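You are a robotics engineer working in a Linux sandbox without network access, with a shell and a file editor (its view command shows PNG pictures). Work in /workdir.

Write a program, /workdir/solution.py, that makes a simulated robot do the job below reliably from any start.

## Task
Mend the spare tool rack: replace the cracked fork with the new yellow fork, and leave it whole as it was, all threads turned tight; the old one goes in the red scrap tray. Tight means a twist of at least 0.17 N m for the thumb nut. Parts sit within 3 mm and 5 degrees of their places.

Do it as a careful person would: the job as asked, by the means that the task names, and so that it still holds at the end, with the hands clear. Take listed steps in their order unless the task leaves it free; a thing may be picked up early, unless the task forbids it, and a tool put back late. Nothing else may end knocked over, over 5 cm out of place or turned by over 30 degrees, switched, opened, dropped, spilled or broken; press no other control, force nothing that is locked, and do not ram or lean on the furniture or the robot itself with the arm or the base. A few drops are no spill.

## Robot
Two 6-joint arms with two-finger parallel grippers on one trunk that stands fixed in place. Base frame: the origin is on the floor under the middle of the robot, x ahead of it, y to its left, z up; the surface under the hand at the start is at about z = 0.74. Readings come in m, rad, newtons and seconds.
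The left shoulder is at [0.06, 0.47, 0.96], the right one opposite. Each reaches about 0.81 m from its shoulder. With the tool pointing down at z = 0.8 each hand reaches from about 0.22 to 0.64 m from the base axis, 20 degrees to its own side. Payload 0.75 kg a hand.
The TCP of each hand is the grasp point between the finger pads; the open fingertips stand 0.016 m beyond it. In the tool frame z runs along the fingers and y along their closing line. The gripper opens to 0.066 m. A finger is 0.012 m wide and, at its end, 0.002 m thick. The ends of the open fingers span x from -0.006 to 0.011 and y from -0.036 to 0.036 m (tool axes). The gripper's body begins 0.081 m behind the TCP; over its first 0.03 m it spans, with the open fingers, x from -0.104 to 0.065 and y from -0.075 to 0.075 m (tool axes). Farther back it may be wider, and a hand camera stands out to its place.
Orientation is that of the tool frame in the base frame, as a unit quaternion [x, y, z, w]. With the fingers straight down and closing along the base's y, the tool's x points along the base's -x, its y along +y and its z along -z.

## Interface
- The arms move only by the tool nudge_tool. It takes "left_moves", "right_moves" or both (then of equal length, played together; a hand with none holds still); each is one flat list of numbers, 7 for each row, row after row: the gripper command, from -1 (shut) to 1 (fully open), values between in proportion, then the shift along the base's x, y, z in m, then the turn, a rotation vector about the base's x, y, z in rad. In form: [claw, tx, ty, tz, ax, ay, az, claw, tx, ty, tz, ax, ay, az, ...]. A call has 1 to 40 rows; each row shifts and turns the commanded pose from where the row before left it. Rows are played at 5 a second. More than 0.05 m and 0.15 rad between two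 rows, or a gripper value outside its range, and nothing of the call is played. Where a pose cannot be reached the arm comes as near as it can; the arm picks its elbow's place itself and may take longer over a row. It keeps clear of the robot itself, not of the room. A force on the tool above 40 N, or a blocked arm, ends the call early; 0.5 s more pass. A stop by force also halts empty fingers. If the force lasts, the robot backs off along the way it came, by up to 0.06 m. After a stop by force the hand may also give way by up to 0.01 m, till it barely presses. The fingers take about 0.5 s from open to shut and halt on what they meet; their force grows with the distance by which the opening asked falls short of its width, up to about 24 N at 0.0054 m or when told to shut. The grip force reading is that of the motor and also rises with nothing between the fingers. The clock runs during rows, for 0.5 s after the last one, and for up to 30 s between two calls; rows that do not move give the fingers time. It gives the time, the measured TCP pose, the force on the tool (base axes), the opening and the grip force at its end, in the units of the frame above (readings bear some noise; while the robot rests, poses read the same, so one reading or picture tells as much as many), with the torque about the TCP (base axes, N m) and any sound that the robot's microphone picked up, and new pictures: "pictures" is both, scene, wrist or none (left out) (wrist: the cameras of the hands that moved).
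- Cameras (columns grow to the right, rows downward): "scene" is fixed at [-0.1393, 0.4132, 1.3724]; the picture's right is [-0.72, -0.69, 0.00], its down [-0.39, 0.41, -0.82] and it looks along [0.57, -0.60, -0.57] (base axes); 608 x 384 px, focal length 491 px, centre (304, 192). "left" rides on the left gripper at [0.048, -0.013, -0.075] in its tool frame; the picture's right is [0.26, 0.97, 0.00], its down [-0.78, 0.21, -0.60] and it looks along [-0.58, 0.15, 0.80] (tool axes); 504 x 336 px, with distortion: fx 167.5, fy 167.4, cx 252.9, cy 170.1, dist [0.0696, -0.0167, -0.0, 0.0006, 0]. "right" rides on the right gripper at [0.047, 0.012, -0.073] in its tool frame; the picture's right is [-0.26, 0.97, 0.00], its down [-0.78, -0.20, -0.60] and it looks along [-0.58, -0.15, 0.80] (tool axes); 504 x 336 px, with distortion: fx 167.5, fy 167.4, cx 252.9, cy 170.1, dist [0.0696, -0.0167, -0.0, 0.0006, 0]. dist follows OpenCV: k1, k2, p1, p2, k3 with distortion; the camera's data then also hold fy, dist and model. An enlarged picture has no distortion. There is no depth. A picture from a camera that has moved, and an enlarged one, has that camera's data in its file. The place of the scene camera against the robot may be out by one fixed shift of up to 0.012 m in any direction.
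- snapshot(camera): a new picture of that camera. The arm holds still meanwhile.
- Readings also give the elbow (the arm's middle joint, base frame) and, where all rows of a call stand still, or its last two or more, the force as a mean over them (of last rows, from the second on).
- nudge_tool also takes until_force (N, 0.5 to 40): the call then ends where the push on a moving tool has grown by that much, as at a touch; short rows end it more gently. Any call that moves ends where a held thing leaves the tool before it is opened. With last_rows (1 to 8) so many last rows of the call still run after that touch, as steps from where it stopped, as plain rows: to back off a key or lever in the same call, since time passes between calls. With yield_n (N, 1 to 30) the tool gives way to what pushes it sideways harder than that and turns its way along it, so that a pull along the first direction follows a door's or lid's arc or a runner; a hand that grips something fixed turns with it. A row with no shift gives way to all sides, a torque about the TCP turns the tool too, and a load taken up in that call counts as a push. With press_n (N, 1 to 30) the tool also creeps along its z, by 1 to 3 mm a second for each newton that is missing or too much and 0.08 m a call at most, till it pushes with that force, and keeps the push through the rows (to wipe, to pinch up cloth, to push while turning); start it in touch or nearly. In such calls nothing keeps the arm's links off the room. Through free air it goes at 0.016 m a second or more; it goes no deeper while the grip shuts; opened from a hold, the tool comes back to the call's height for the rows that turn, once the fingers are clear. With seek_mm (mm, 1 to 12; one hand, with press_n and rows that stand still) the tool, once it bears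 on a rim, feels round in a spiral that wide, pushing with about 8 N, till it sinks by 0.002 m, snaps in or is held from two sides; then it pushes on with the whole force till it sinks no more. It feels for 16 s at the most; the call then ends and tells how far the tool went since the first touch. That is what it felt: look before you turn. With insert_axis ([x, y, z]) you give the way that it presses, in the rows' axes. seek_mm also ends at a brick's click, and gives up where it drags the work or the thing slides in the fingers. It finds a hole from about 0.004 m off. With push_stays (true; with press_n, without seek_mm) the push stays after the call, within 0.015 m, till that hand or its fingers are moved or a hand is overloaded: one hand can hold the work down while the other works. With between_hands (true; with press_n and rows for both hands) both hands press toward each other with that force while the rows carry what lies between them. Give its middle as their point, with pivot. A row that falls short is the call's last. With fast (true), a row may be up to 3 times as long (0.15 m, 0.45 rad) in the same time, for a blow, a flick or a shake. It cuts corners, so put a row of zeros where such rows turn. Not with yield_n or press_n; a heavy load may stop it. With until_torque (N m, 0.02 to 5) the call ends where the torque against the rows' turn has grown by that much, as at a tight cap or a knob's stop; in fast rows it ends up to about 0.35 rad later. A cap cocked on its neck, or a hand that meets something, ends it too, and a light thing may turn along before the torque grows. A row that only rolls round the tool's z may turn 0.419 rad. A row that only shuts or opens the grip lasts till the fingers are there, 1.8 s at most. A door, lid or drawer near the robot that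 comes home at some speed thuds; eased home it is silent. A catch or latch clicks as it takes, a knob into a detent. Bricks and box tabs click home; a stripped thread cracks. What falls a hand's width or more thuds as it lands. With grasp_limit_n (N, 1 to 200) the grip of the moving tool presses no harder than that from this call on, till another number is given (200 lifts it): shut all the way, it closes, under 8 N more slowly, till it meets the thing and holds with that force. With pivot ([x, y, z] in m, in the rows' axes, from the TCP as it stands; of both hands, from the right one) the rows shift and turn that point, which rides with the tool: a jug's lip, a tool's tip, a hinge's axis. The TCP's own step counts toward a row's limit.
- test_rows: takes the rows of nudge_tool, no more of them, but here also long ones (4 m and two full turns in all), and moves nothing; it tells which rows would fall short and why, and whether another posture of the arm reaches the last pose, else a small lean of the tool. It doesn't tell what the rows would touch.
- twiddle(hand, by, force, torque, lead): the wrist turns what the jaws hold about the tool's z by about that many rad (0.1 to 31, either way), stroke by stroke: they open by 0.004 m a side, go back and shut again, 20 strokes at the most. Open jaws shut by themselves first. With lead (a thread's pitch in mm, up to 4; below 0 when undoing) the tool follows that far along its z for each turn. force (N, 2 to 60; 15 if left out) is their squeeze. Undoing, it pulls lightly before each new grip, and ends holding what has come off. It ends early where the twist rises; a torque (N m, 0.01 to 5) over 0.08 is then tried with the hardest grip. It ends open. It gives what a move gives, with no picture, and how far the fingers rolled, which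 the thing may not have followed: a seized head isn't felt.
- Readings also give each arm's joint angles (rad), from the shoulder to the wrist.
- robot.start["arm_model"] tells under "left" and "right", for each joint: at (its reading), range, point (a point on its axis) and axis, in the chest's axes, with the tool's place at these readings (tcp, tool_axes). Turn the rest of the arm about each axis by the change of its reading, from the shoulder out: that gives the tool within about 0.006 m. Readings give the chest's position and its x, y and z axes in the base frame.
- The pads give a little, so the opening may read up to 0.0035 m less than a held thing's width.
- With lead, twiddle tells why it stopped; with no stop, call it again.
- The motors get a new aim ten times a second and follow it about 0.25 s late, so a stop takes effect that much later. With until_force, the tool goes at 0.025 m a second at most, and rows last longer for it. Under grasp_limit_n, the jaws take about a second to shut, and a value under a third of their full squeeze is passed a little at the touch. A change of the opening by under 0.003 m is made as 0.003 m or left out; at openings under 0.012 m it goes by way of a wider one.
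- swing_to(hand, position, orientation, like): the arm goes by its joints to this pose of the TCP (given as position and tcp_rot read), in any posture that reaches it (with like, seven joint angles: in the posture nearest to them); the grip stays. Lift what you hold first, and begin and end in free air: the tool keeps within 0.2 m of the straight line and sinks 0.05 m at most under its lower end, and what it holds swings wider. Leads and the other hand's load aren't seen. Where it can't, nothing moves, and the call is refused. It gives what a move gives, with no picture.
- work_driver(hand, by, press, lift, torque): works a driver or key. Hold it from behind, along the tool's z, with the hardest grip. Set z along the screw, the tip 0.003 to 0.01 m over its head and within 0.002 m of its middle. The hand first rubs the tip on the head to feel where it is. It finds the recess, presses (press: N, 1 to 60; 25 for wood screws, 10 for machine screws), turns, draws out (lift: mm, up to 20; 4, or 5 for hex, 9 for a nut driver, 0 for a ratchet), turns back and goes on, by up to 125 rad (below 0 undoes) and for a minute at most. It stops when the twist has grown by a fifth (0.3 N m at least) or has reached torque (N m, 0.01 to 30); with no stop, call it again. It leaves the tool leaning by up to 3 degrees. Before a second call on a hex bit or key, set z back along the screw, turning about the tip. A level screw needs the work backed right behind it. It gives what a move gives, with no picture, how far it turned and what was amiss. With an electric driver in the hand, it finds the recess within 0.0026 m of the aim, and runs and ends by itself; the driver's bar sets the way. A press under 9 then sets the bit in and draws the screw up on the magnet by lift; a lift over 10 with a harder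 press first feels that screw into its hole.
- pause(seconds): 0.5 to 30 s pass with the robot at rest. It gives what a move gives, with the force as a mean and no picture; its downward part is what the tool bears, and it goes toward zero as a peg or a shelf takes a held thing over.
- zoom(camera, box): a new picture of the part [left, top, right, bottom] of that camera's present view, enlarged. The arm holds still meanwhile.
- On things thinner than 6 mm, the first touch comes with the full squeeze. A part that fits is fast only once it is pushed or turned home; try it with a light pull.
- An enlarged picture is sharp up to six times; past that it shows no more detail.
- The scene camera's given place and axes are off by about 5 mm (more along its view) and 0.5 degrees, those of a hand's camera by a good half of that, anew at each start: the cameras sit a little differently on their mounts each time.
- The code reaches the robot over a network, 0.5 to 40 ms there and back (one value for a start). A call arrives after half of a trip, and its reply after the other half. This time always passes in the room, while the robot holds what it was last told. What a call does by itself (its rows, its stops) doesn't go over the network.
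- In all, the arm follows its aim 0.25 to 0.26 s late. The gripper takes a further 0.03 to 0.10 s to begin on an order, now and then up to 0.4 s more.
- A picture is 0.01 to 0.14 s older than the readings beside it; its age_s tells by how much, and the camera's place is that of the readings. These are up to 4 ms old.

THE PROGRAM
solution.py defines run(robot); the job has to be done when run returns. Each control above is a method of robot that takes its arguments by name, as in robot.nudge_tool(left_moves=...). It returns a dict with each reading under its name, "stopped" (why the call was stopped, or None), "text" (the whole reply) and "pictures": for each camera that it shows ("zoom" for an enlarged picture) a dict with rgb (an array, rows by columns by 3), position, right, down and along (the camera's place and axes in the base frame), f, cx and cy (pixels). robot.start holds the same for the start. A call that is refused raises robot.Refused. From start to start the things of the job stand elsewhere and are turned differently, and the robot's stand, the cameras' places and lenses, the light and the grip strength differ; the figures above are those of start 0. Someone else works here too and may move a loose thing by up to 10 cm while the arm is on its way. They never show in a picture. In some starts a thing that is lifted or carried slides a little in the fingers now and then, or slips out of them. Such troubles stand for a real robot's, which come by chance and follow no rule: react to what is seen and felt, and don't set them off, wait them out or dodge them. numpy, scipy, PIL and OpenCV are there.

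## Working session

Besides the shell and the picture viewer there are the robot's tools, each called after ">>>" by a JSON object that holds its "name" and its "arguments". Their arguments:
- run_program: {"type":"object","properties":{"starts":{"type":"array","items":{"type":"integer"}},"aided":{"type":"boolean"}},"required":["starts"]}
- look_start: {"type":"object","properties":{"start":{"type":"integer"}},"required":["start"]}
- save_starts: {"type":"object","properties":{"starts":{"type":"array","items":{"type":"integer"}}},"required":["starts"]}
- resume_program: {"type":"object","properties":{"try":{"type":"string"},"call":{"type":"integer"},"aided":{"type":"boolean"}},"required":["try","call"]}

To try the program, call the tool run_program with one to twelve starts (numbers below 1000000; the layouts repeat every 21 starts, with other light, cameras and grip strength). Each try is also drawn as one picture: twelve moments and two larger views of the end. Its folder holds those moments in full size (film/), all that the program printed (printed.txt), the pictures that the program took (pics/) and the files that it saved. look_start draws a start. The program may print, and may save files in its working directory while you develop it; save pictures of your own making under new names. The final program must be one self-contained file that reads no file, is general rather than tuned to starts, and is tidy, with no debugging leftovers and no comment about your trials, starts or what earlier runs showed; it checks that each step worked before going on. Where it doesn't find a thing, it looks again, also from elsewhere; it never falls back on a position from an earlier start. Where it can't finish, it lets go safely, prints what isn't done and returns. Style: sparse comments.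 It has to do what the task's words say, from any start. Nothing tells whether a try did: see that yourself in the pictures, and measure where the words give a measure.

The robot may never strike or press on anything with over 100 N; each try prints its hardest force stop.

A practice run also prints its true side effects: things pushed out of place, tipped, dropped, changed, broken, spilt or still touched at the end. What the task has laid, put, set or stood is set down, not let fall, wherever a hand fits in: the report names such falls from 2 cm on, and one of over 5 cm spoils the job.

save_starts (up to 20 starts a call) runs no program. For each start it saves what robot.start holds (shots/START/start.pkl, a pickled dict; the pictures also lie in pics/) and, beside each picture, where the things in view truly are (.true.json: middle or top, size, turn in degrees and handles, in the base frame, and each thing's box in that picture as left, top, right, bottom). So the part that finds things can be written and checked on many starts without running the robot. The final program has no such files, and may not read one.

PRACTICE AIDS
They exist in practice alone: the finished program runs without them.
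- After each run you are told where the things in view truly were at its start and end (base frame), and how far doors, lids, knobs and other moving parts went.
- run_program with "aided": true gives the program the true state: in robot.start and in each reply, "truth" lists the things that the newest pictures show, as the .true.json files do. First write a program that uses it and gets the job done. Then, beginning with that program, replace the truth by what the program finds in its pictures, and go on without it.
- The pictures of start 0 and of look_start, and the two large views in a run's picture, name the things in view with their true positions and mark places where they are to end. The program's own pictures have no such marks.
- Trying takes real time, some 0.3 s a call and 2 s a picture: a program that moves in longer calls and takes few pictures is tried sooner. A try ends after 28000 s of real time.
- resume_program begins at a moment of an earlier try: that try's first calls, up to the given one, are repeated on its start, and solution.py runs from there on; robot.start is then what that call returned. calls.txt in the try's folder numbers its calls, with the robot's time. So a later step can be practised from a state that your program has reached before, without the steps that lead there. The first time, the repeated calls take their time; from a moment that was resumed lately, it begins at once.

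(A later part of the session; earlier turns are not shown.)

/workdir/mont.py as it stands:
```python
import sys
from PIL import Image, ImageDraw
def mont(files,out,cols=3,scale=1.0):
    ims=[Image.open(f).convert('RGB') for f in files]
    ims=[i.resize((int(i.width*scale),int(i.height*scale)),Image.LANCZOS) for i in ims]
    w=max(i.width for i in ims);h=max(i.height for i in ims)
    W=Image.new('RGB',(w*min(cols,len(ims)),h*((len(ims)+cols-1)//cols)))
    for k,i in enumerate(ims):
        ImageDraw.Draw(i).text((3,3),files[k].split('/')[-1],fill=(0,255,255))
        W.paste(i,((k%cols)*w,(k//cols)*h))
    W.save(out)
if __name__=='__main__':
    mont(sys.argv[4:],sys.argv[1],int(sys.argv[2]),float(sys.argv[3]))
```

View /workdir/pics/a.png

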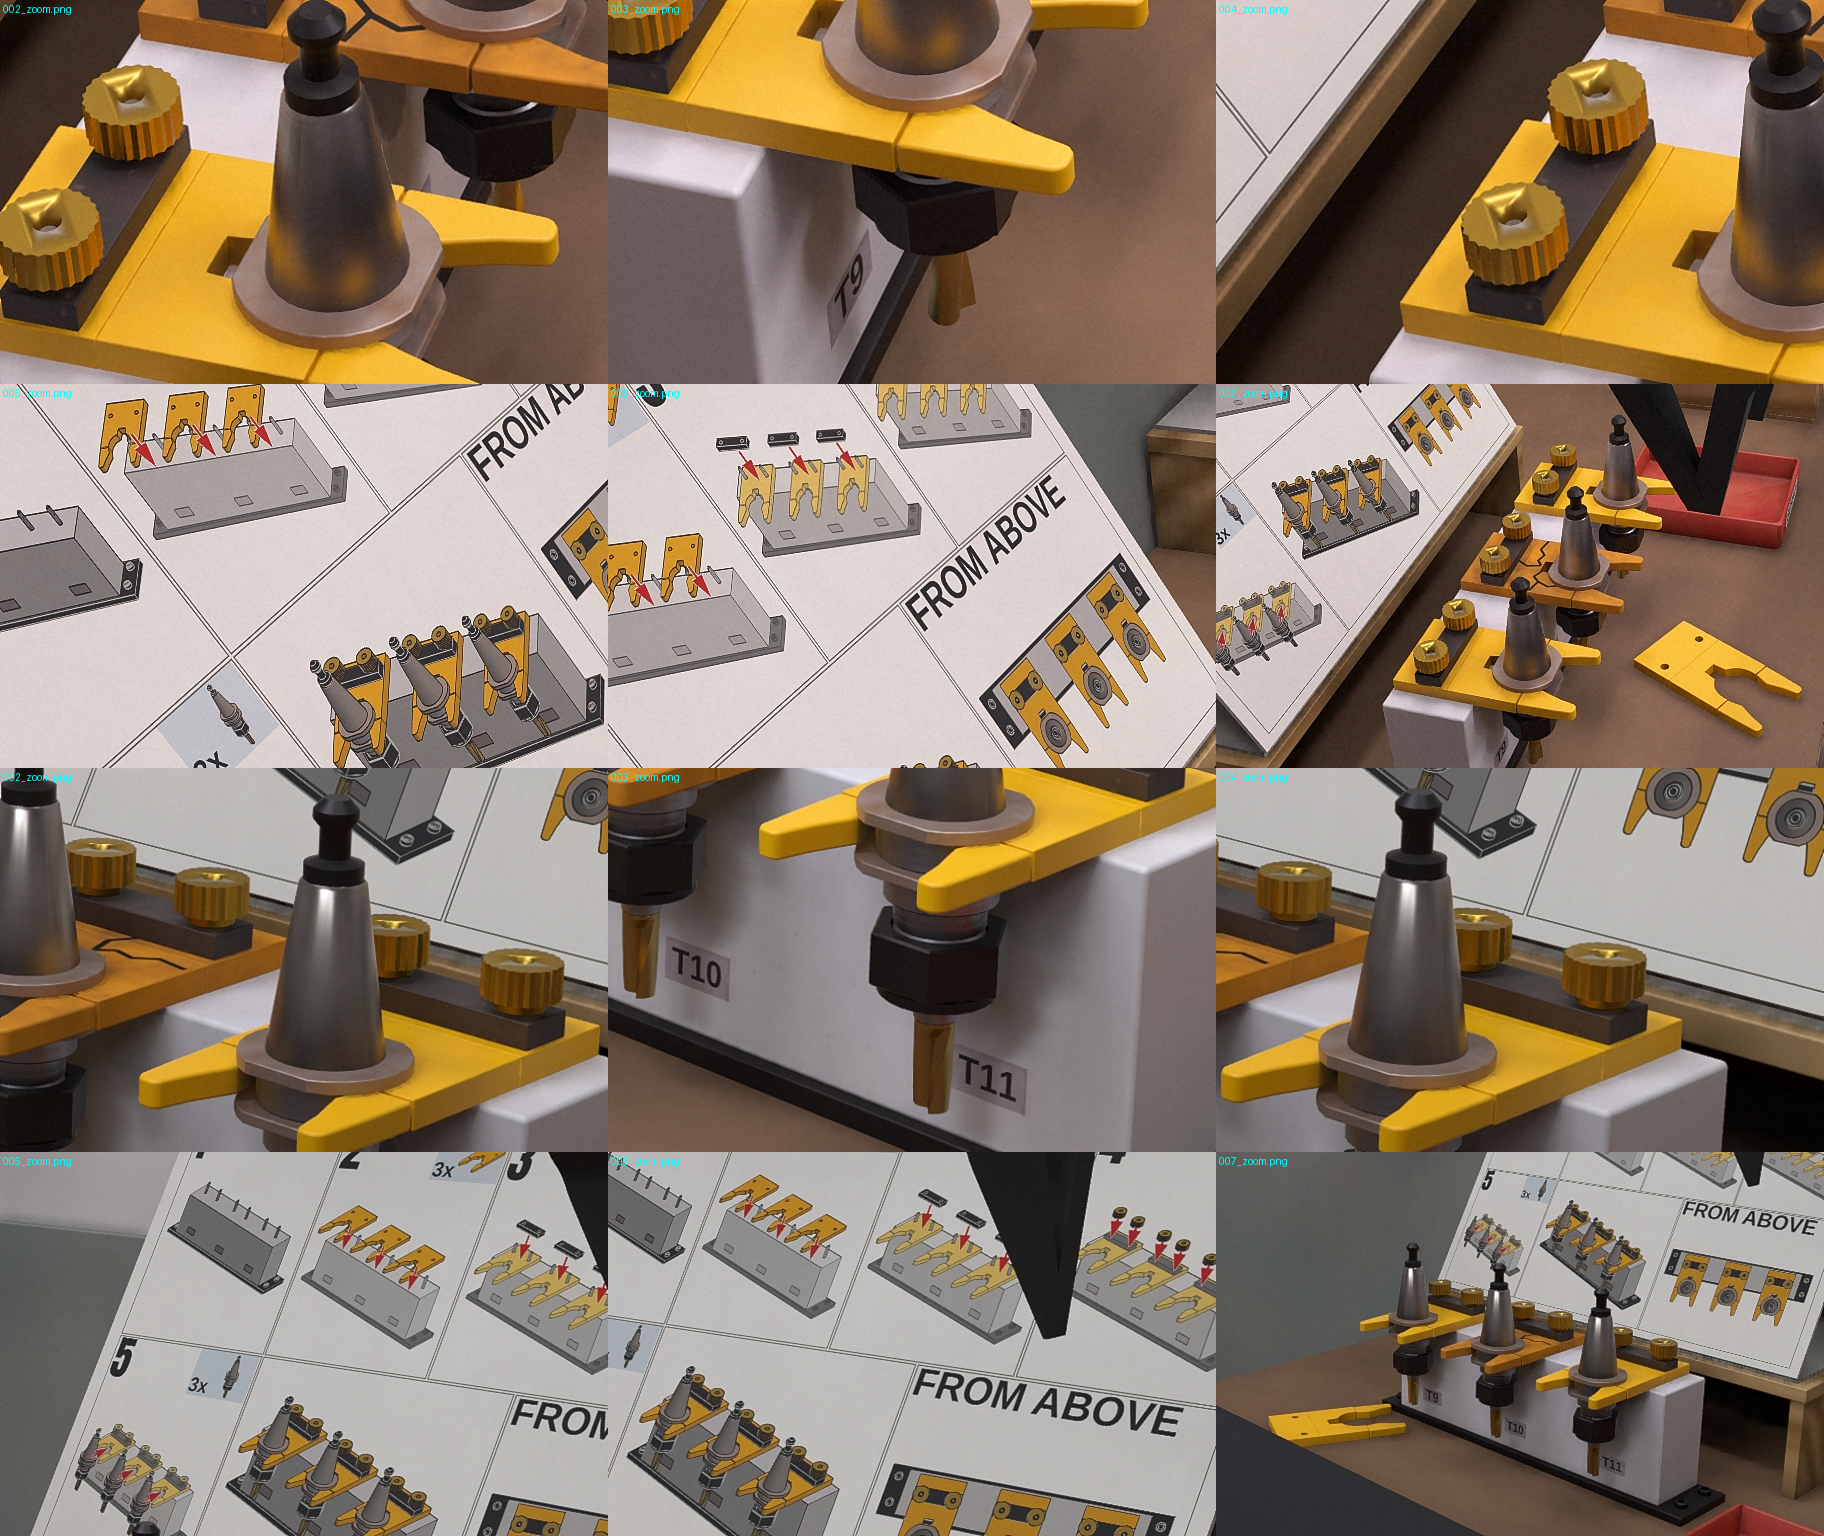

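```bash
cd /workdir
cat > solution.py <<'E'
import numpy as np
from scipy.spatial.transform import Rotation as Rot

def run(robot):
    S=robot.start
    h='left'
    cmd=[np.array(S[h+'_position']),Rot.from_quat(S[h+'_tcp_rot'])]
    def move(p,R,g=1,pics='none',step=0.03,extra=0,tag=''):
        d=np.array(p)-cmd[0]; a=(R*cmd[1].inv()).as_rotvec()
        n=int(max(1,np.ceil(max(np.linalg.norm(d)/step,np.linalg.norm(a)/0.12))))
        rows=([g,*(d/n),*(a/n)]*n)+[g,0,0,0,0,0,0]*extra
        r=robot.nudge_tool(**{h+'_moves':[float(x) for x in rows]},pictures=pics)
        cmd[0]=np.array(p,float);cmd[1]=R
        p1,R1=np.array(r[h+'_position']), Rot.from_quat(r[h+'_tcp_rot'])
        print(tag,np.round(1000*d,1),'err',np.round(1000*(p1-p),1),np.round(np.degrees((R1*R.inv()).as_rotvec()),1),r['stopped'],r[h+'_ft_force'],r[h+'_torque'],r['time_s'])
        return r
    D=Rot.from_quat([0,1,0,0])
    T=Rot.from_rotvec([0,-0.55,0])*D
    robot.nudge_tool(right_moves=[1,-0.0,-0.04,0.0,0,0,0]*4,pictures='none')
    p=np.array([0.42,0.06,0.99])
    r=move(p,T); print(r['left_joint angles'])
    move(p,T,extra=4);move(p,T,extra=4)
    for ax in range(3):
        for d in [1,1,1,1,2,2,-1,-1,-1,-2,-2,-2,10,-10]:
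            p=p.copy();p[ax]+=d/1000; move(p,T)
    for a in [0.3,0.6,0.3,0,-0.3,0,0.6,0]:
        r=move(p,Rot.from_rotvec([0,0,-a])*T,tag=f'yaw{a}')
E
```

```text
(no output)
```

>>> {"name": "run_program", "arguments": {"starts": [0]}}

```text
start 0: the program ran to its end; ended at 46 s after 54 calls; force stops 0; side effects: none; picture: runs/005_start0/film.png
truly, at the start (base frame, m): yellow fork middle [0.447, 0.111, 0.849], turned 90.0 degrees; clamp strip middle [0.465, 0.111, 0.858], turned -90.0 degrees; spare tool holder middle [0.408, 0.111, 0.849], turned -90.0 degrees; yellow fork middle [0.34, 0.101, 0.744], turned 54.0 degrees; clamp strip middle [0.465, 0.003, 0.858], turned -90.0 degrees; spare tool holder middle [0.408, 0.003, 0.849], turned -90.0 degrees; yellow fork middle [0.447, -0.106, 0.849], turned 90.0 degrees; clamp strip middle [0.465, -0.106, 0.858], turned -90.0 degrees; spare tool holder middle [0.408, -0.106, 0.849], turned -90.0 degrees; thumb nut middle [0.465, 0.134, 0.869], turned -90.0 degrees; thumb nut middle [0.465, 0.09, 0.869], turned -90.0 degrees; thumb nut middle [0.465, 0.025, 0.869], turned -90.0 degrees; thumb nut middle [0.465, -0.019, 0.869], turned -90.0 degrees; thumb nut middle [0.465, -0.083, 0.869], turned -90.0 degrees; thumb nut middle [0.465, -0.127, 0.869], turned -90.0 degrees; cracked fork middle [0.447, 0.003, 0.849], turned 90.0 degrees
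truly, at the end (base frame, m): yellow fork middle [0.447, 0.111, 0.849], turned 90.0 degrees; clamp strip middle [0.465, 0.111, 0.858], turned -90.0 degrees; spare tool holder middle [0.408, 0.111, 0.849], turned -90.0 degrees; yellow fork middle [0.34, 0.101, 0.744], turned 54.0 degrees; clamp strip middle [0.465, 0.003, 0.858], turned -90.0 degrees; spare tool holder middle [0.408, 0.003, 0.849], turned -90.0 degrees; yellow fork middle [0.447, -0.106, 0.849], turned 90.0 degrees; clamp strip middle [0.465, -0.106, 0.858], turned -90.0 degrees; spare tool holder middle [0.408, -0.106, 0.849], turned -90.0 degrees; thumb nut middle [0.465, 0.134, 0.869], turned -90.0 degrees; thumb nut middle [0.465, 0.09, 0.869], turned -90.0 degrees; thumb nut middle [0.465, 0.025, 0.869], turned -90.0 degrees; thumb nut middle [0.465, -0.019, 0.869], turned -90.0 degrees; thumb nut middle [0.465, -0.083, 0.869], turned -90.0 degrees; thumb nut middle [0.465, -0.127, 0.869], turned -90.0 degrees; cracked fork middle [0.447, 0.003, 0.849], turned 90.0 degrees
e [-5.5, 9.4, -3.1] [-0.27, -0.1, -0.15] 24.6
 [ 0. 10.  0.] err [ -1.2  -1.  -16.8] [ 1.5  1.1 -0.3] None [8.4, -15.4, 0.8] [0.19, 0.21, 0.16] 25.3
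 [  0. -10.   0.] err [-1.1  3.2 -6.8] [ 0.5  0.4 -0.5] None [-3.6, 9.0, -4.7] [-0.19, -0.05, -0.09] 26.0
 [0. 0. 1.] err [-0.6  2.6 -5.4] [ 0.3  0.3 -0.3] None [-5.5, 9.7, -3.3] [-0.25, -0.07, -0.14] 26.7
 [0. 0. 1.] err [-0.6  2.5 -5.6] [ 0.4  0.3 -0.1] None [-6.3, 8.9, -3.7] [-0.26, -0.09, -0.08] 27.4
 [0. 0. 1.] err [-0.6  2.6 -6.2] [ 0.4  0.3 -0.1] None [-5.6, 8.5, -3.0] [-0.22, -0.14, -0.1] 28.2
 [0. 0. 1.] err [-0.7  2.9 -6.4] [ 0.5  0.3 -0.2] None [-4.1, 8.3, -4.2] [-0.21, -0.15, -0.12] 28.9
 [0. 0. 2.] err [ 0.1  2.2 -5.2] [ 0.4  0.2 -0.2] None [-5.4, 8.8, -3.8] [-0.14, -0.21, -0.11] 29.6
 [0. 0. 2.] err [-0.2  2.7 -7.1] [ 0.6  0.3 -0.2] None [-4.0, 7.4, -4.0] [-0.2, -0.17, -0.09] 30.3
 [ 0.  0. -1.] err [-0.2  2.5 -5.9] [ 0.6  0.3 -0.2] None [-3.4, 6.0, -3.4] [-0.01, -0.08, -0.06] 31.0
 [ 0.  0. -1.] err [-0.2  2.4 -4.8] [ 0.5  0.3 -0.2] None [-1.7, 4.1, -1.7] [0.07, -0.02, 0.04] 31.7
 [ 0.  0. -1.] err [-0.2  2.4 -3.7] [ 0.5  0.3 -0.2] None [-1.3, 1.5, 0.4] [0.2, 0.08, 0.11] 32.4
 [ 0.  0. -2.] err [-0.1  1.5 -1.6] [ 0.3  0.1 -0.3] None [2.2, -3.0, 3.8] [0.25, 0.11, 0.09] 33.1
 [ 0.  0. -2.] err [-0.1  1.2 -0.9] [ 0.2  0.2 -0.2] None [2.7, -4.4, 4.6] [0.23, 0.2, 0.15] 33.9
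 [ 0.  0. -2.] err [-0.7  1.5 -1.7] [ 0.2  0.2 -0.2] None [3.2, -5.4, 3.6] [0.2, 0.21, 0.16] 34.6
 [ 0.  0. 10.] err [-1.2  2.3 -8.2] [ 0.6  0.3 -0.2] None [-4.7, 7.7, -3.7] [-0.17, -0.18, -0.13] 35.3
 [  0.   0. -10.] err [-1.1  1.  -1.8] [ 0.1  0.2 -0.2] None [3.0, -5.1, 4.0] [0.19, 0.21, 0.13] 36.0
yaw0.3 [0. 0. 0.] err [ -0.8  -0.1 -17.2] [ 1.2  1.2 -0.1] None [8.4, -14.3, 0.2] [0.23, 0.06, 0.11] 37.1
yaw0.6 [0. 0. 0.] err [ -0.2   0.6 -16.9] [ 1.   1.5 -0.2] None [9.4, -12.0, -0.1] [0.25, 0.1, 0.06] 38.2
yaw0.3 [0. 0. 0.] err [-1.6  3.7  0.6] [-0.5  0.2 -0.5] None [-7.5, 11.4, -2.3] [-0.22, -0.05, -0.09] 39.3
yaw0 [0. 0. 0.] err [-1.1  3.6 -0.1] [-0.1 -0.1 -0.8] None [-6.9, 12.9, -2.7] [-0.24, -0.07, -0.12] 40.4
yaw-0.3 [0. 0. 0.] err [-1.   3.3 -0.3] [ 0.2 -0.  -0.8] None [-8.7, 15.1, -3.5] [-0.23, 0.04, -0.18] 41.5
yaw0 [0. 0. 0.] err [ -1.1  -0.6 -18.2] [ 1.6  0.7 -0.1] None [8.3, -13.9, 0.4] [0.23, 0.04, 0.1] 42.7
yaw0.6 [0. 0. 0.] err [ -1.3   0.7 -17.2] [ 1.   1.6 -0.4] None [9.3, -12.5, 0.3] [0.29, 0.09, 0.05] 44.4
yaw0 [0. 0. 0.] err [-1.   3.  -0.7] [-0.1  0.1 -0.5] None [-6.4, 13.1, -3.0] [-0.21, -0.01, -0.09] 46.1
```

```bash
cd /workdir; head -31 runs/005_start0/printed.txt
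```

```text
 [ 106.5 -104.6  -87.1] err [-2.8  6.7 -1.3] [-0.   0.8 -0.4] None [-6.9, 11.0, -2.3] [0.17, 0.19, 0.12] 3.1
[1.007, 0.435, 0.0, 1.293, -0.489, 1.154, 1.141]
 [0. 0. 0.] err [-1.6  5.4 -1.5] [ 0.1  0.2 -0.2] None [-7.0, 11.1, -1.7] [0.0, 0.12, 0.02] 4.6
 [0. 0. 0.] err [-1.5  5.1 -1.3] [ 0.1  0.2 -0.2] None [-6.1, 10.1, -1.3] [0.01, 0.12, 0.05] 6.1
 [1. 0. 0.] err [-1.9  4.  -0.8] [-0.   0.1 -0.3] None [-7.6, 12.6, -2.6] [-0.18, 0.0, -0.09] 6.8
 [1. 0. 0.] err [-2.7  3.7 -0.4] [-0.   0.  -0.3] None [-7.3, 12.3, -3.3] [-0.17, -0.01, -0.09] 7.5
 [1. 0. 0.] err [-2.6  2.3  0.2] [-0.1 -0.1 -0.4] None [-8.0, 11.2, -2.9] [-0.23, -0.13, -0.1] 8.2
 [1. 0. 0.] err [-2.8  2.3  0.5] [-0.1 -0.1 -0.4] None [-8.3, 11.9, -3.0] [-0.21, -0.14, -0.11] 8.9
 [2. 0. 0.] err [-2.7  1.9  0.2] [-0.1 -0.2 -0.4] None [-8.6, 11.5, -2.9] [-0.15, -0.18, -0.1] 9.7
 [2. 0. 0.] err [-2.7  1.5  0. ] [-0.1 -0.2 -0.4] None [-8.5, 12.9, -3.6] [-0.19, -0.17, -0.11] 10.4
 [-1.  0.  0.] err [-1.6  1.5  0. ] [-0.1 -0.1 -0.4] None [-6.5, 8.1, -1.1] [-0.07, -0.14, -0.04] 11.1
 [-1.  0.  0.] err [-0.6  1.4  0. ] [-0.1 -0.1 -0.4] None [-2.0, 3.8, 0.1] [-0.06, -0.13, -0.05] 11.8
 [-1.  0.  0.] err [ 0.4  1.4 -0.2] [-0.2 -0.1 -0.3] None [1.5, -0.8, 2.5] [-0.09, -0.02, -0.1] 12.5
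 [-2.  0.  0.] err [ 0.8  0.8 -1.4] [-0.1 -0.1 -0.4] None [3.2, -4.7, 2.2] [-0.15, 0.0, -0.06] 13.2
 [-2.  0.  0.] err [ 0.3  1.6 -4.6] [ 0.3  0.3 -0.3] None [4.4, -6.2, 2.5] [0.02, 0.09, -0.03] 13.9
 [-2.  0.  0.] err [ 0.8  1.  -5.9] [ 0.3  0.4 -0.3] None [5.1, -6.4, 2.4] [0.0, 0.11, 0.01] 14.6
 [10.  0.  0.] err [-2.8  1.3  0.7] [-0.1 -0.1 -0.4] None [-8.0, 12.6, -3.2] [-0.17, -0.21, -0.12] 15.3
 [-10.   0.   0.] err [ 0.9  0.1 -4.9] [ 0.3  0.3 -0.3] None [5.3, -6.6, 2.4] [-0.11, 0.06, 0.0] 16.1
 [0. 1. 0.] err [ 0.1 -0.1 -6.6] [ 0.6  0.4 -0.3] None [5.6, -7.8, 2.0] [-0.01, 0.12, -0.02] 16.8
 [0. 1. 0.] err [ -0.7   0.4 -10. ] [ 0.8  0.7 -0.4] None [6.9, -11.1, 2.2] [0.18, 0.19, 0.13] 17.5
 [0. 1. 0.] err [ -1.1  -0.1 -11.3] [ 1.1  0.8 -0.4] None [7.6, -10.3, 2.2] [0.2, 0.24, 0.13] 18.2
 [0. 1. 0.] err [ -1.5  -0.6 -12.8] [ 1.1  0.9 -0.4] None [6.5, -12.3, 2.8] [0.21, 0.25, 0.14] 18.9
 [0. 2. 0.] err [ -1.8  -0.7 -15.7] [ 1.4  1.  -0.4] None [8.7, -14.6, 0.7] [0.16, 0.23, 0.13] 19.6
 [0. 2. 0.] err [ -1.2  -0.3 -17.1] [ 1.5  1.1 -0.4] None [8.5, -15.3, 0.8] [0.21, 0.25, 0.19] 20.3
 [ 0. -1.  0.] err [ -1.1   0.8 -17. ] [ 1.5  1.1 -0.4] None [6.5, -11.1, -0.1] [0.14, 0.14, 0.1] 21.0
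 [ 0. -1.  0.] err [ -1.1   1.9 -16.8] [ 1.5  1.1 -0.4] None [2.0, -5.0, -3.9] [-0.01, 0.07, 0.05] 21.8
 [ 0. -1.  0.] err [ -1.1   2.7 -16.3] [ 1.4  1.1 -0.3] None [-1.0, 2.9, -4.1] [-0.17, 0.04, -0.04] 22.5
 [ 0. -2.  0.] err [ -0.6   2.6 -12.7] [ 1.   0.8 -0.3] None [-2.0, 5.5, -4.3] [-0.29, -0.08, -0.12] 23.2
 [ 0. -2.  0.] err [ 0.   3.  -8.6] [ 0.7  0.6 -0.3] None [-4.2, 8.3, -4.4] [-0.26, -0.09, -0.13] 23.9
 [ 0. -2.  0.] err [-0.8  2.6 -5.7] [ 0.5  0.3 -0.3] None [-5.5, 9.4, -3.1] [-0.27, -0.1, -0.15] 24.6
 [ 0. 10.  0.] err [ -1.2  -1.  -16.8] [ 1.5  1.1 -0.3] None [8.4, -15.4, 0.8] [0.19, 0.21, 0.16] 25.3
```

```bash
cd /workdir; mkdir -p src; cat > src/kin.py <<'E'
import numpy as np
from scipy.spatial.transform import Rotation as Rot
UP=np.array([0.06,0,0.3]); FORE=0.3; HAND=0.1997
M=np.array([[0,0,1.],[0,1,0],[-1,0,0]])
def rx(a): c,s=np.cos(a),np.sin(a); return np.array([[1,0,0],[0,c,-s],[0,s,c]])
def ry(a): c,s=np.cos(a),np.sin(a); return np.array([[c,0,s],[0,1,0],[-s,0,c]])
def rz(a): c,s=np.cos(a),np.sin(a); return np.array([[c,-s,0],[s,c,0],[0,0,1]])
def side(h): return -1 if h=='left' else 1
def shoulder(h): return np.array([0.06,-0.47*side(h),0.96])
def fk(h,q,jac=False):
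    s=side(h); o=shoulder(h)
    R1=rz(s*q[0]); e=o+R1@ry(q[1])@UP
    R3=R1@ry(q[1]+q[2]-np.pi/2); w=e+R3[:,0]*FORE
    R4=R3@rx(s*q[3]); R5=R4@ry(q[4]); R=R5@rx(s*q[5])@M
    p=w+R[:,2]*HAND
    if not jac: return p,R
    ax=[np.array([0,0,s]),R1[:,1],R1[:,1],s*R3[:,0],R4[:,1],s*R5[:,0]]; pt=[o,o,e,w,w,w]
    return p,R,np.array([np.r_[np.cross(a,p-c),a] for a,c in zip(ax,pt)]).T
def ik(h,p,R,near=None):
    s=side(h); v=p-R[:,2]*HAND-shoulder(h)
    q1=np.arctan2(v[1],v[0]); r=np.hypot(v[0],v[1]); d=np.linalg.norm(v); L=np.linalg.norm(UP)
    c=(d*d-L*L-FORE**2)/(2*L*FORE)
    if c>1: return None
    bend=np.arccos(c); off=np.arctan2(UP[0],UP[2])
    el=np.arctan2(v[2],r)+np.arctan2(FORE*np.sin(bend),L+FORE*np.cos(bend))
    q2=np.pi/2-el-off; q3=bend+off
    A=(rz(q1)@ry(q2+q3-np.pi/2)).T@R@M.T
    q5=np.arccos(np.clip(A[0,0],-1,1)); q4=np.arctan2(A[1,0],-A[2,0]); q6=np.arctan2(A[0,1],A[0,2])
    return np.array([s*q1,q2,q3,s*q4,q5,s*q6])
def q6(r,h): return np.delete(np.array(r[h+'_joint angles']),2)
E
cat > /tmp/main.py <<'E'
import pickle
def run(robot):
    S=robot.start
    log=[]
    D=Rot.from_quat([0,1,0,0])
    T=(Rot.from_rotvec([0,-0.55,0])*D)
    robot.nudge_tool(right_moves=[1,-0.0,-0.04,0.0,0,0,0]*4,pictures='none')
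    for h,p in (('left',[0.42,0.06,0.99]),('left',[0.33,0.27,0.9]),('right',[0.42,-0.06,0.99])):
        p=np.array(p)
        r=robot.swing_to(hand=h,position=list(p),orientation=list(T.as_quat()))
        print(r['text'])
        cmd=[ik(h,p,T.as_matrix())]
        log.append((h,cmd[0].copy(),{k:v for k,v in r.items() if k!='pictures'}))
        def go(q,extra=2):
            p0,R0=fk(h,cmd[0]);p1,R1=fk(h,q)
            row=[1,*(p1-p0),*Rot.from_matrix(R1@R0.T).as_rotvec()]
            r=robot.nudge_tool(**{h+'_moves':[float(x) for x in row]+[1,0,0,0,0,0,0]*extra},pictures='none')
            cmd[0]=q.copy()
            log.append((h,q.copy(),{k:v for k,v in r.items() if k!='pictures'}))
        for j in range(6):
            for d in [20,20,-10,-10,-10,-10,-10,-10,-10,-10,10,10,10,10,3,3,3,-9]:
                q=cmd[0].copy(); q[j]+=d/1000; go(q)
    pickle.dump(log,open('log.pkl','wb'))
E
cat src/kin.py /tmp/main.py > solution.py
```

```text
(no output)
```

>>> {"name": "run_program", "arguments": {"starts": [0]}}

```text
start 0: the program ran to its end; ended at 366 s after 328 calls; force stops 1, the hardest at 42 N; side effects: spare holder is still touched; picture: runs/006_start0/film.png
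truly, at the start (base frame, m): yellow fork middle [0.447, 0.111, 0.849], turned 90.0 degrees; clamp strip middle [0.465, 0.111, 0.858], turned -90.0 degrees; spare tool holder middle [0.408, 0.111, 0.849], turned -90.0 degrees; yellow fork middle [0.34, 0.101, 0.744], turned 54.0 degrees; clamp strip middle [0.465, 0.003, 0.858], turned -90.0 degrees; spare tool holder middle [0.408, 0.003, 0.849], turned -90.0 degrees; yellow fork middle [0.447, -0.106, 0.849], turned 90.0 degrees; clamp strip middle [0.465, -0.106, 0.858], turned -90.0 degrees; spare tool holder middle [0.408, -0.106, 0.849], turned -90.0 degrees; thumb nut middle [0.465, 0.134, 0.869], turned -90.0 degrees; thumb nut middle [0.465, 0.09, 0.869], turned -90.0 degrees; thumb nut middle [0.465, 0.025, 0.869], turned -90.0 degrees; thumb nut middle [0.465, -0.019, 0.869], turned -90.0 degrees; thumb nut middle [0.465, -0.083, 0.869], turned -90.0 degrees; thumb nut middle [0.465, -0.127, 0.869], turned -90.0 degrees; cracked fork middle [0.447, 0.003, 0.849], turned 90.0 degrees
truly, at the end (base frame, m): yellow fork middle [0.447, 0.111, 0.849], turned 90.0 degrees; clamp strip middle [0.465, 0.112, 0.858], turned -90.0 degrees; spare tool holder middle [0.408, 0.112, 0.849], turned -92.0 degrees; yellow fork middle [0.34, 0.101, 0.744], turned 54.0 degrees; clamp strip middle [0.465, 0.003, 0.858], turned -90.0 degrees; spare tool holder middle [0.408, 0.003, 0.849], turned -90.0 degrees; yellow fork middle [0.447, -0.106, 0.849], turned 90.0 degrees; clamp strip middle [0.465, -0.106, 0.858], turned -90.0 degrees; spare tool holder middle [0.408, -0.106, 0.849], turned -90.0 degrees; thumb nut middle [0.465, 0.134, 0.869], turned -90.0 degrees; thumb nut middle [0.465, 0.09, 0.869], turned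 -90.0 degrees; thumb nut middle [0.465, 0.025, 0.869], turned -90.0 degrees; thumb nut middle [0.465, -0.019, 0.869], turned -90.0 degrees; thumb nut middle [0.465, -0.083, 0.869], turned -90.0 degrees; thumb nut middle [0.465, -0.127, 0.869], turned -90.0 degrees; cracked fork middle [0.447, 0.003, 0.849], turned 90.0 degrees
time_s: 2.6
left_position: [0.418, 0.0643, 0.982]
left_tcp_rot: [0.001, 0.965, 0.008, 0.26]
left_ft_force: [-7.1, 11.3, -2.1]
left_torque: [0.17, 0.19, 0.12]
left_width: 0.0659
left_grasp_force: 0.1
left_joint angles: [1.009, 0.461, 0.0, 1.269, -0.49, 1.173, 1.145]
left_elbow: [0.16, 0.312, 1.2019]
right_position: [0.3237, -0.3044, 1.0323]
right_tcp_rot: [0.0, 1.0, -0.007, -0.01]
right_ft_force: [8.8, 6.8, 3.8]
right_torque: [-0.1, 0.29, -0.04]
right_width: 0.0659
right_grasp_force: 0.1
right_joint angles: [0.56, -0.136, 0.0, 1.817, 0.0, 1.487, 0.559]
right_elbow: [0.0761, -0.4599, 1.2651]
chest position: [-0.0001, -0.0001, 0.9598]
chest axes: [[1.0, 0.0, 0.0], [0.0, 1.0, 0.0], [0.0, 0.0, 1.0]]
time_s: 124.3
left_position: [0.3937, 0.142, 0.9462]
left_tcp_rot: [-0.005, 0.959, -0.005, 0.284]
left_ft_force: [-6.3, 9.2, 0.8]
left_torque: [0.28, 0.02, 0.04]
left_width: 0.0659
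left_grasp_force: 0.2
left_joint angles: [0.969, 0.222, 0.0, 1.78, -0.614, 0.881, 1.314]
left_elbow: [0.1299, 0.3679, 1.2389]
right_position: [0.3218, -0.3061, 1.0363]
right_tcp_rot: [0.0, 1.0, -0.003, -0.004]
right_ft_force: [1.0, 1.2, 0.2]
right_torque: [0.02, 0.02, 0.0]
right_width: 0.0659
right_grasp_force: 0.1
right_joint angles: [0.56, -0.155, 0.0, 1.826, 0.0, 1.484, 0.559]
right_elbow: [0.07, -0.463, 1.2661]
chest position: [-0.0001, -0.0001, 0.9598]
chest axes: [[1.0, 0.0, 0.0], [0.0, 1.0, 0.0], [0.0, 0.0, 1.0]]
stops so far: 1, the hardest at 42 N
stopped (left hand): the force on the tool passed its limit at 42 N (the readings are from after the stop); the commanded pose is now the measured one
time_s: 245.8
left_position: [0.3923, 0.1363, 0.9439]
left_tcp_rot: [-0.005, 0.958, -0.011, 0.285]
left_ft_force: [0.9, -3.4, 2.4]
left_torque: [0.12, 0.11, 0.09]
left_width: 0.0659
left_grasp_force: 0.0
left_joint angles: [0.976, 0.232, 0.0, 1.777, -0.616, 0.869, 1.326]
left_elbow: [0.1311, 0.3651, 1.2379]
right_position: [0.4173, -0.0645, 0.9817]
right_tcp_rot: [-0.002, 0.965, -0.009, 0.263]
right_ft_force: [-8.8, -13.3, -2.5]
right_torque: [-0.18, 0.17, -0.11]
right_width: 0.0659
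right_grasp_force: 0.0
right_joint angles: [1.012, 0.459, 0.0, 1.276, -0.497, 1.168, 1.15]
right_elbow: [0.1591, -0.3122, 1.203]
chest position: [-0.0001, -0.0001, 0.9598]
chest axes: [[1.0, 0.0, 0.0], [0.0, 1.0, 0.0], [0.0, 0.0, 1.0]]
stops so far: 1, the hardest at 42 N
```

```bash
cd /workdir; cat > /tmp/an.py <<'E'
import sys,pickle; sys.path.insert(0,'src')
from kin import *
np.set_printoptions(precision=1,suppress=True,linewidth=200)
log=pickle.load(open('runs/006_start0/log.pkl','rb'))
print([k for k in log[1][2]])
for seg in (0,):
  for i,(h,qc,r) in enumerate(log[seg*109:(seg+1)*109]):
    q=q6(r,h); p,R,J=fk(h,q,True)
    F=np.r_[r.get(h+'_mean force',r[h+'_ft_force']),r[h+'_torque']]
    tau=J.T@F
    j=max(0,(i-1)//18)
    if i%18==1: print('joint',j,'fk err',1000*(p-r[h+'_position']),'all',1000*(q-qc))
    print('%6.1f %6.1f %6.2f |'%(1000*(qc[j]-log[seg*109][1][j]),1000*(q[j]-qc[j]),tau[j]),end='\n' if i%6==0 else ' ')
E
python3 /tmp/an.py
```

```text
['stopped', 'text', 'time_s', 'left_position', 'left_tcp_rot', 'left_ft_force', 'left_mean force', 'left_torque', 'left_width', 'left_grasp_force', 'left_joint angles', 'left_elbow', 'right_position', 'right_tcp_rot', 'right_ft_force', 'right_mean force', 'right_torque', 'right_width', 'right_grasp_force', 'right_joint angles', 'right_elbow', "left joints allow a turn about the tool's z of", 'chest position', 'chest axes']
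   0.0   -4.3  -1.28 |
joint 0 fk err [ 0.2 -0.6  0.3] all [-3.3  7.1  7.9  9.7  3.8 -1.5]
  20.0   -3.3  -1.27 |   40.0   -6.3  -1.41 |   30.0    0.7  -0.92 |   20.0   -0.3  -0.89 |   10.0   -0.3   0.04 |    0.0    0.7  -0.17 |
 -10.0    0.7  -0.42 |  -20.0    1.7   0.69 |  -30.0    0.7  -0.03 |  -40.0    0.7   0.42 |  -30.0   -2.3  -0.63 |  -20.0   -3.3  -0.70 |
 -10.0   -3.3  -0.45 |    0.0   -4.3  -0.47 |    3.0   -5.3  -0.22 |    6.0   -3.3  -0.55 |    9.0   -3.3  -0.12 |   -0.0    2.7   0.04 |
joint 1 fk err [ 0.1 -0.3 -0.6] all [ 0.7  8.1  1.9  6.7  2.8 -3.5]
  20.0    8.1  -0.74 |   40.0    4.1  -0.99 |   30.0   14.1   1.00 |   20.0   24.1  -0.56 |   10.0   34.1   0.70 |    0.0   44.1   0.86 |
 -10.0   49.1   1.56 |  -20.0   48.1   2.00 |  -30.0   51.1   2.70 |  -40.0   51.1   2.26 |  -30.0   39.1   0.85 |  -20.0   29.1   0.33 |
 -10.0   19.1  -0.72 |    0.0    9.1  -1.62 |    3.0    9.1   0.54 |    6.0    6.1  -0.86 |    9.0    9.1   0.13 |    0.0   18.1   1.10 |
joint 2 fk err [-0.1 -0.4 -0.5] all [ 0.7 18.1 -5.1  2.7  5.8 -1.5]
  20.0   -5.1  -2.28 |   40.0   -1.1  -2.21 |   30.0   -3.1   2.72 |   20.0    2.9   3.01 |   10.0   -1.1   3.09 |    0.0    1.9   3.41 |
 -10.0    3.9   3.49 |  -20.0    2.9   3.19 |  -30.0    0.9   3.49 |  -40.0    6.9   2.04 |  -30.0    0.9  -2.13 |  -20.0   -6.1  -0.81 |
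 -10.0   -2.1  -2.23 |    0.0   -5.1  -0.85 |    3.0   -1.1  -2.07 |    6.0   -2.1  -1.86 |    9.0   -3.1  -2.18 |   -0.0    5.9   0.95 |
joint 3 fk err [0.4 0.7 0.1] all [-1.3 19.1  5.9  1.7  2.8 -3.5]
  20.0    1.7  -0.02 |   40.0    2.7   0.09 |   30.0    4.7   0.31 |   20.0    7.7   0.55 |   10.0    8.7   0.54 |    0.0   11.7   0.26 |
 -10.0   12.7   0.19 |  -20.0    8.7   0.23 |  -30.0   11.7   0.25 |  -40.0   12.7   0.22 |  -30.0    4.7  -0.43 |  -20.0    1.7  -0.33 |
 -10.0    2.7  -0.23 |    0.0    4.7  -0.21 |    3.0    1.7  -0.28 |    6.0    1.7  -0.18 |    9.0   -1.3  -0.15 |    0.0    7.7   0.37 |
joint 4 fk err [-0.2 -0.2 -0.5] all [ 0.7 21.1  5.9  4.7  1.8  0.5]
  20.0    1.8   0.66 |   40.0   -2.2   0.31 |   30.0   -1.2  -0.86 |   20.0    8.8   1.68 |   10.0    4.8   1.14 |    0.0    5.8   0.28 |
 -10.0    6.8   1.01 |  -20.0   -2.2  -0.75 |  -30.0    7.8   1.88 |  -40.0    8.8   0.80 |  -30.0   -1.2  -0.82 |  -20.0   -4.2  -0.59 |
 -10.0   -7.2  -1.59 |    0.0   -3.2  -0.65 |    3.0   -6.2  -0.18 |    6.0   -2.2   0.31 |    9.0   -5.2  -0.07 |   -0.0    0.8   0.11 |
joint 5 fk err [ 0.2 -0.2 -0.7] all [-2.3 21.1  3.9  4.7  0.8 -2.5]
  20.0   -2.5   0.02 |   40.0    0.5   0.00 |   30.0   -0.5  -0.04 |   20.0    2.5   0.00 |   10.0   -4.5   0.01 |    0.0    1.5   0.00 |
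 -10.0    4.5   0.10 |  -20.0    4.5   0.03 |  -30.0    0.5   0.05 |  -40.0   -1.5   0.09 |  -30.0   -2.5   0.02 |  -20.0   -7.5  -0.08 |
 -10.0   -3.5  -0.03 |    0.0   -5.5   0.00 |    3.0   -8.5   0.02 |    6.0   -7.5  -0.08 |    9.0  -10.5  -0.04 |   -0.0   -1.5  -0.01 |
```

```bash
cd /workdir; cat > /tmp/an.py <<'E'
import sys,pickle; sys.path.insert(0,'src')
from kin import *
np.set_printoptions(precision=1,suppress=True,linewidth=200)
log=pickle.load(open('runs/006_start0/log.pkl','rb'))
for seg in (0,2):
  for i,(h,qc,r) in enumerate(log[seg*109:(seg+1)*109]):
    q=ik(h,np.array(r[h+'_position']),Rot.from_quat(r[h+'_tcp_rot']).as_matrix()); p,R,J=fk(h,q,True)
    F=np.r_[r.get(h+'_mean force',r[h+'_ft_force']),r[h+'_torque']]
    tau=J.T@F
    j=max(0,(i-1)//18)
    if i%18==1: print('joint',j,'all',1000*(q-qc),1000*(q-q6(r,h)))
    if j<3 or seg==0: print('%4.0f %5.1f %5.2f |'%(1000*(qc[j]-log[seg*109][1][j]),1000*(q[j]-qc[j]),tau[j]),end='\n' if i%9==0 else ' ')
E
python3 /tmp/an.py
```

```text
   0  -5.1 -1.28 |
joint 0 all [-3.4  6.1 10.5  9.2  3.5  0.3] [-0.1 -1.   2.7 -0.5 -0.3  1.8]
  20  -3.4 -1.27 |   40  -6.3 -1.41 |   30   0.2 -0.93 |   20   0.7 -0.89 |   10   0.4  0.04 |    0   1.8 -0.17 |  -10   0.0 -0.43 |  -20   1.3  0.69 |  -30   0.9 -0.03 |
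 -40   1.9  0.42 |  -30  -3.1 -0.63 |  -20  -2.8 -0.70 |  -10  -3.5 -0.44 |    0  -3.6 -0.47 |    3  -4.4 -0.22 |    6  -3.0 -0.55 |    9  -3.5 -0.12 |   -0   2.3  0.04 |
joint 1 all [ 0.6  6.1  3.5  6.1  2.2 -3. ] [-0.1 -2.   1.7 -0.7 -0.5  0.5]
  20   6.1 -0.75 |   40   3.4 -0.99 |   30  13.0  1.00 |   20  23.9 -0.56 |   10  32.8  0.70 |    0  43.1  0.86 |  -10  46.3  1.56 |  -20  47.4  2.00 |  -30  48.6  2.70 |
 -40  48.8  2.27 |  -30  37.6  0.85 |  -20  28.2  0.33 |  -10  16.5 -0.72 |    0   7.7 -1.61 |    3   8.4  0.54 |    6   5.5 -0.86 |    9   8.0  0.13 |    0  17.4  1.10 |
joint 2 all [ 0.1 16.4 -3.7  2.8  5.1 -0.5] [-0.6 -1.8  1.4  0.1 -0.7  1. ]
  20  -3.7 -2.28 |   40   4.2 -2.21 |   30  -1.4  2.72 |   20   5.0  3.02 |   10   3.1  3.09 |    0   5.1  3.41 |  -10   7.6  3.50 |  -20   3.9  3.19 |  -30   4.8  3.49 |
 -40   9.0  2.04 |  -30   1.0 -2.13 |  -20  -1.9 -0.81 |  -10  -0.6 -2.23 |    0  -0.6 -0.85 |    3   2.8 -2.07 |    6  -0.8 -1.86 |    9  -0.6 -2.19 |   -0   8.4  0.95 |
joint 3 all [-0.4 19.1  6.3  2.3  0.7 -3.3] [ 0.9 -0.   0.4  0.5 -2.1  0.2]
  20   2.3 -0.02 |   40   2.1  0.09 |   30   4.7  0.31 |   20   4.3  0.56 |   10   8.0  0.54 |    0  12.2  0.26 |  -10  12.5  0.19 |  -20   8.2  0.23 |  -30  10.8  0.25 |
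 -40  14.1  0.22 |  -30   3.7 -0.43 |  -20   0.7 -0.33 |  -10   0.8 -0.23 |    0   4.5 -0.21 |    3   1.4 -0.27 |    6   3.0 -0.18 |    9  -0.1 -0.15 |    0   9.0  0.37 |
joint 4 all [-0.2 18.9  8.1  5.1 -1.   2. ] [-0.9 -2.3  2.3  0.3 -2.8  1.5]
  20  -1.0  0.66 |   40  -2.8  0.31 |   30  -3.2 -0.86 |   20   7.0  1.68 |   10   4.1  1.14 |    0   5.6  0.28 |  -10  10.2  1.01 |  -20  -1.7 -0.75 |  -30   8.6  1.88 |
 -40   7.4  0.80 |  -30  -2.6 -0.82 |  -20  -7.2 -0.59 |  -10  -8.9 -1.59 |    0  -2.7 -0.65 |    3  -5.9 -0.18 |    6  -2.1  0.31 |    9  -4.9 -0.07 |   -0   0.3  0.11 |
joint 5 all [-1.8 18.5  6.7  3.1 -0.9 -1.9] [ 0.6 -2.7  2.8 -1.7 -1.7  0.6]
  20  -1.9  0.02 |   40   2.4  0.00 |   30   2.6 -0.04 |   20   4.1  0.00 |   10  -3.2  0.02 |    0   4.1  0.00 |  -10   6.6  0.10 |  -20   8.1  0.03 |  -30   1.8  0.05 |
 -40   0.2  0.09 |  -30  -4.4  0.02 |  -20  -7.4 -0.08 |  -10  -2.6 -0.03 |    0  -4.6  0.00 |    3  -5.7  0.02 |    6  -7.4 -0.09 |    9  -9.1 -0.04 |   -0  -0.4 -0.01 |
   0  -2.0 -1.29 |
joint 0 all [ 0.   5.4 15.5 -1.8  0.7  4.6] [ 0.3 -1.7  0.6 -1.6 -0.1  1.1]
  20   0.0 -1.70 |   40  -4.0 -1.56 |   30   3.4 -1.33 |   20   3.3 -0.45 |   10   2.6 -0.12 |    0   2.3  0.21 |  -10   1.6 -0.51 |  -20   2.6 -0.13 |  -30   3.2 -0.42 |
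 -40   2.4 -0.21 |  -30  -1.7 -0.86 |  -20  -1.3 -0.44 |  -10  -1.7 -1.05 |    0  -1.2 -0.59 |    3  -0.3 -0.49 |    6  -2.2 -0.77 |    9  -1.6 -0.92 |   -0   1.8 -0.12 |
joint 1 all [-0.5  5.2  4.6  6.3 -3.2 -4.8] [ 0.8 -2.9  3.7 -0.5 -2.   1.7]
  20   5.2 -0.48 |   40   8.2 -0.35 |   30  18.0 -0.20 |   20  28.5  1.03 |   10  36.5  0.78 |    0  45.9  0.55 |  -10  47.8  1.33 |  -20  47.9  2.01 |  -30  50.5  2.53 |
 -40  42.7  0.34 |  -30  32.1  0.07 |  -20  21.9  0.30 |  -10  13.1 -0.62 |    0   5.4 -1.32 |    3   8.0 -0.24 |    6   5.2 -1.01 |    9   3.9 -2.21 |    0  12.2  0.67 |
joint 2 all [ 0.7 13.6 -7.1  4.2  5.7  2.3] [ 0.  -0.5  0.1 -0.6  1.9  1.8]
  20  -7.1 -2.40 |   40 -10.5 -2.29 |   30   4.2 -1.74 |   20  11.4  4.56 |   10  12.6  4.13 |    0  10.0  4.29 |  -10  11.9  4.39 |  -20   5.9  4.35 |  -30  10.2  4.31 |
 -40   7.2  4.44 |  -30  -1.5 -0.71 |  -20  -1.9 -2.78 |  -10   0.6 -2.90 |    0  -2.9 -2.64 |    3  -2.8 -2.21 |    6  -2.3 -2.53 |    9  -3.8 -2.65 |   -0   6.2  3.74 |
joint 3 all [ 0.4 15.3  5.8 -3.8  3.2  1.9] [-0.3 -2.8  4.  -2.5 -2.6  1.4]
joint 4 all [-1.5 16.1  5.   5.9 -1.5 -3. ] [-0.2 -3.1  3.2  1.2 -1.3 -1.5]
joint 5 all [ 1.1 18.   8.7  1.1  1.3  3.5] [ 0.4 -1.1  2.9 -1.6 -1.5  2. ]
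```

```bash
cd /workdir
cat > /tmp/rect.py <<'E'
import numpy as np,cv2,json
def load(f):
    c=json.load(open(f+'.json')); im=cv2.imread(f+'.png')
    return im,np.array(c['position']),np.array([c['right'],c['down'],c['along']]),c['f'],c['cx'],c['cy']
im,p,R,f,cx,cy=load('runs/003_start0/pics/003_zoom')
def back(u,v,z):
    d=R.T@np.array([(u-cx)/f,(v-cy)/f,1]); return p+d*(z-p[2])/d[2]
a,b=back(193.5,107,0.749),back(327,89,0.749)
print(np.linalg.norm(a-b),np.linalg.norm(back(162,58,.749)-back(351,32,.749)))
o=(a+b)/2; Y=(a-b)/np.linalg.norm(a-b); X=np.cross(Y,[0,0,1])
s=10
gx,gy=np.meshgrid(np.arange(-110*s,30*s)/s/1000,np.arange(40*s,-40*s,-1)/s/1000)
P=o+gx[...,None]*X+gy[...,None]*Y
C=(P-p)@R.T
out=cv2.remap(im,(f*C[...,0]/C[...,2]+cx-.5).astype('f4'),(f*C[...,1]/C[...,2]+cy-.5).astype('f4'),cv2.INTER_CUBIC)
for x in range(-110,30,10):
    cv2.line(out,((x+110)*s,0),((x+110)*s,800),(255,255,255),1); cv2.putText(out,str(x),((x+110)*s+2,12),0,.4,(255,255,0))
for y in range(-40,40,10):
    cv2.line(out,(0,(40-y)*s),(1400,(40-y)*s),(255,255,255),1); cv2.putText(out,str(y),(2,(40-y)*s-2),0,.4,(255,255,0))
cv2.imwrite('pics/a.png',out)
E
python3 /tmp/rect.py
```

```text
0.043914490235143974 0.06366151883176044
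```

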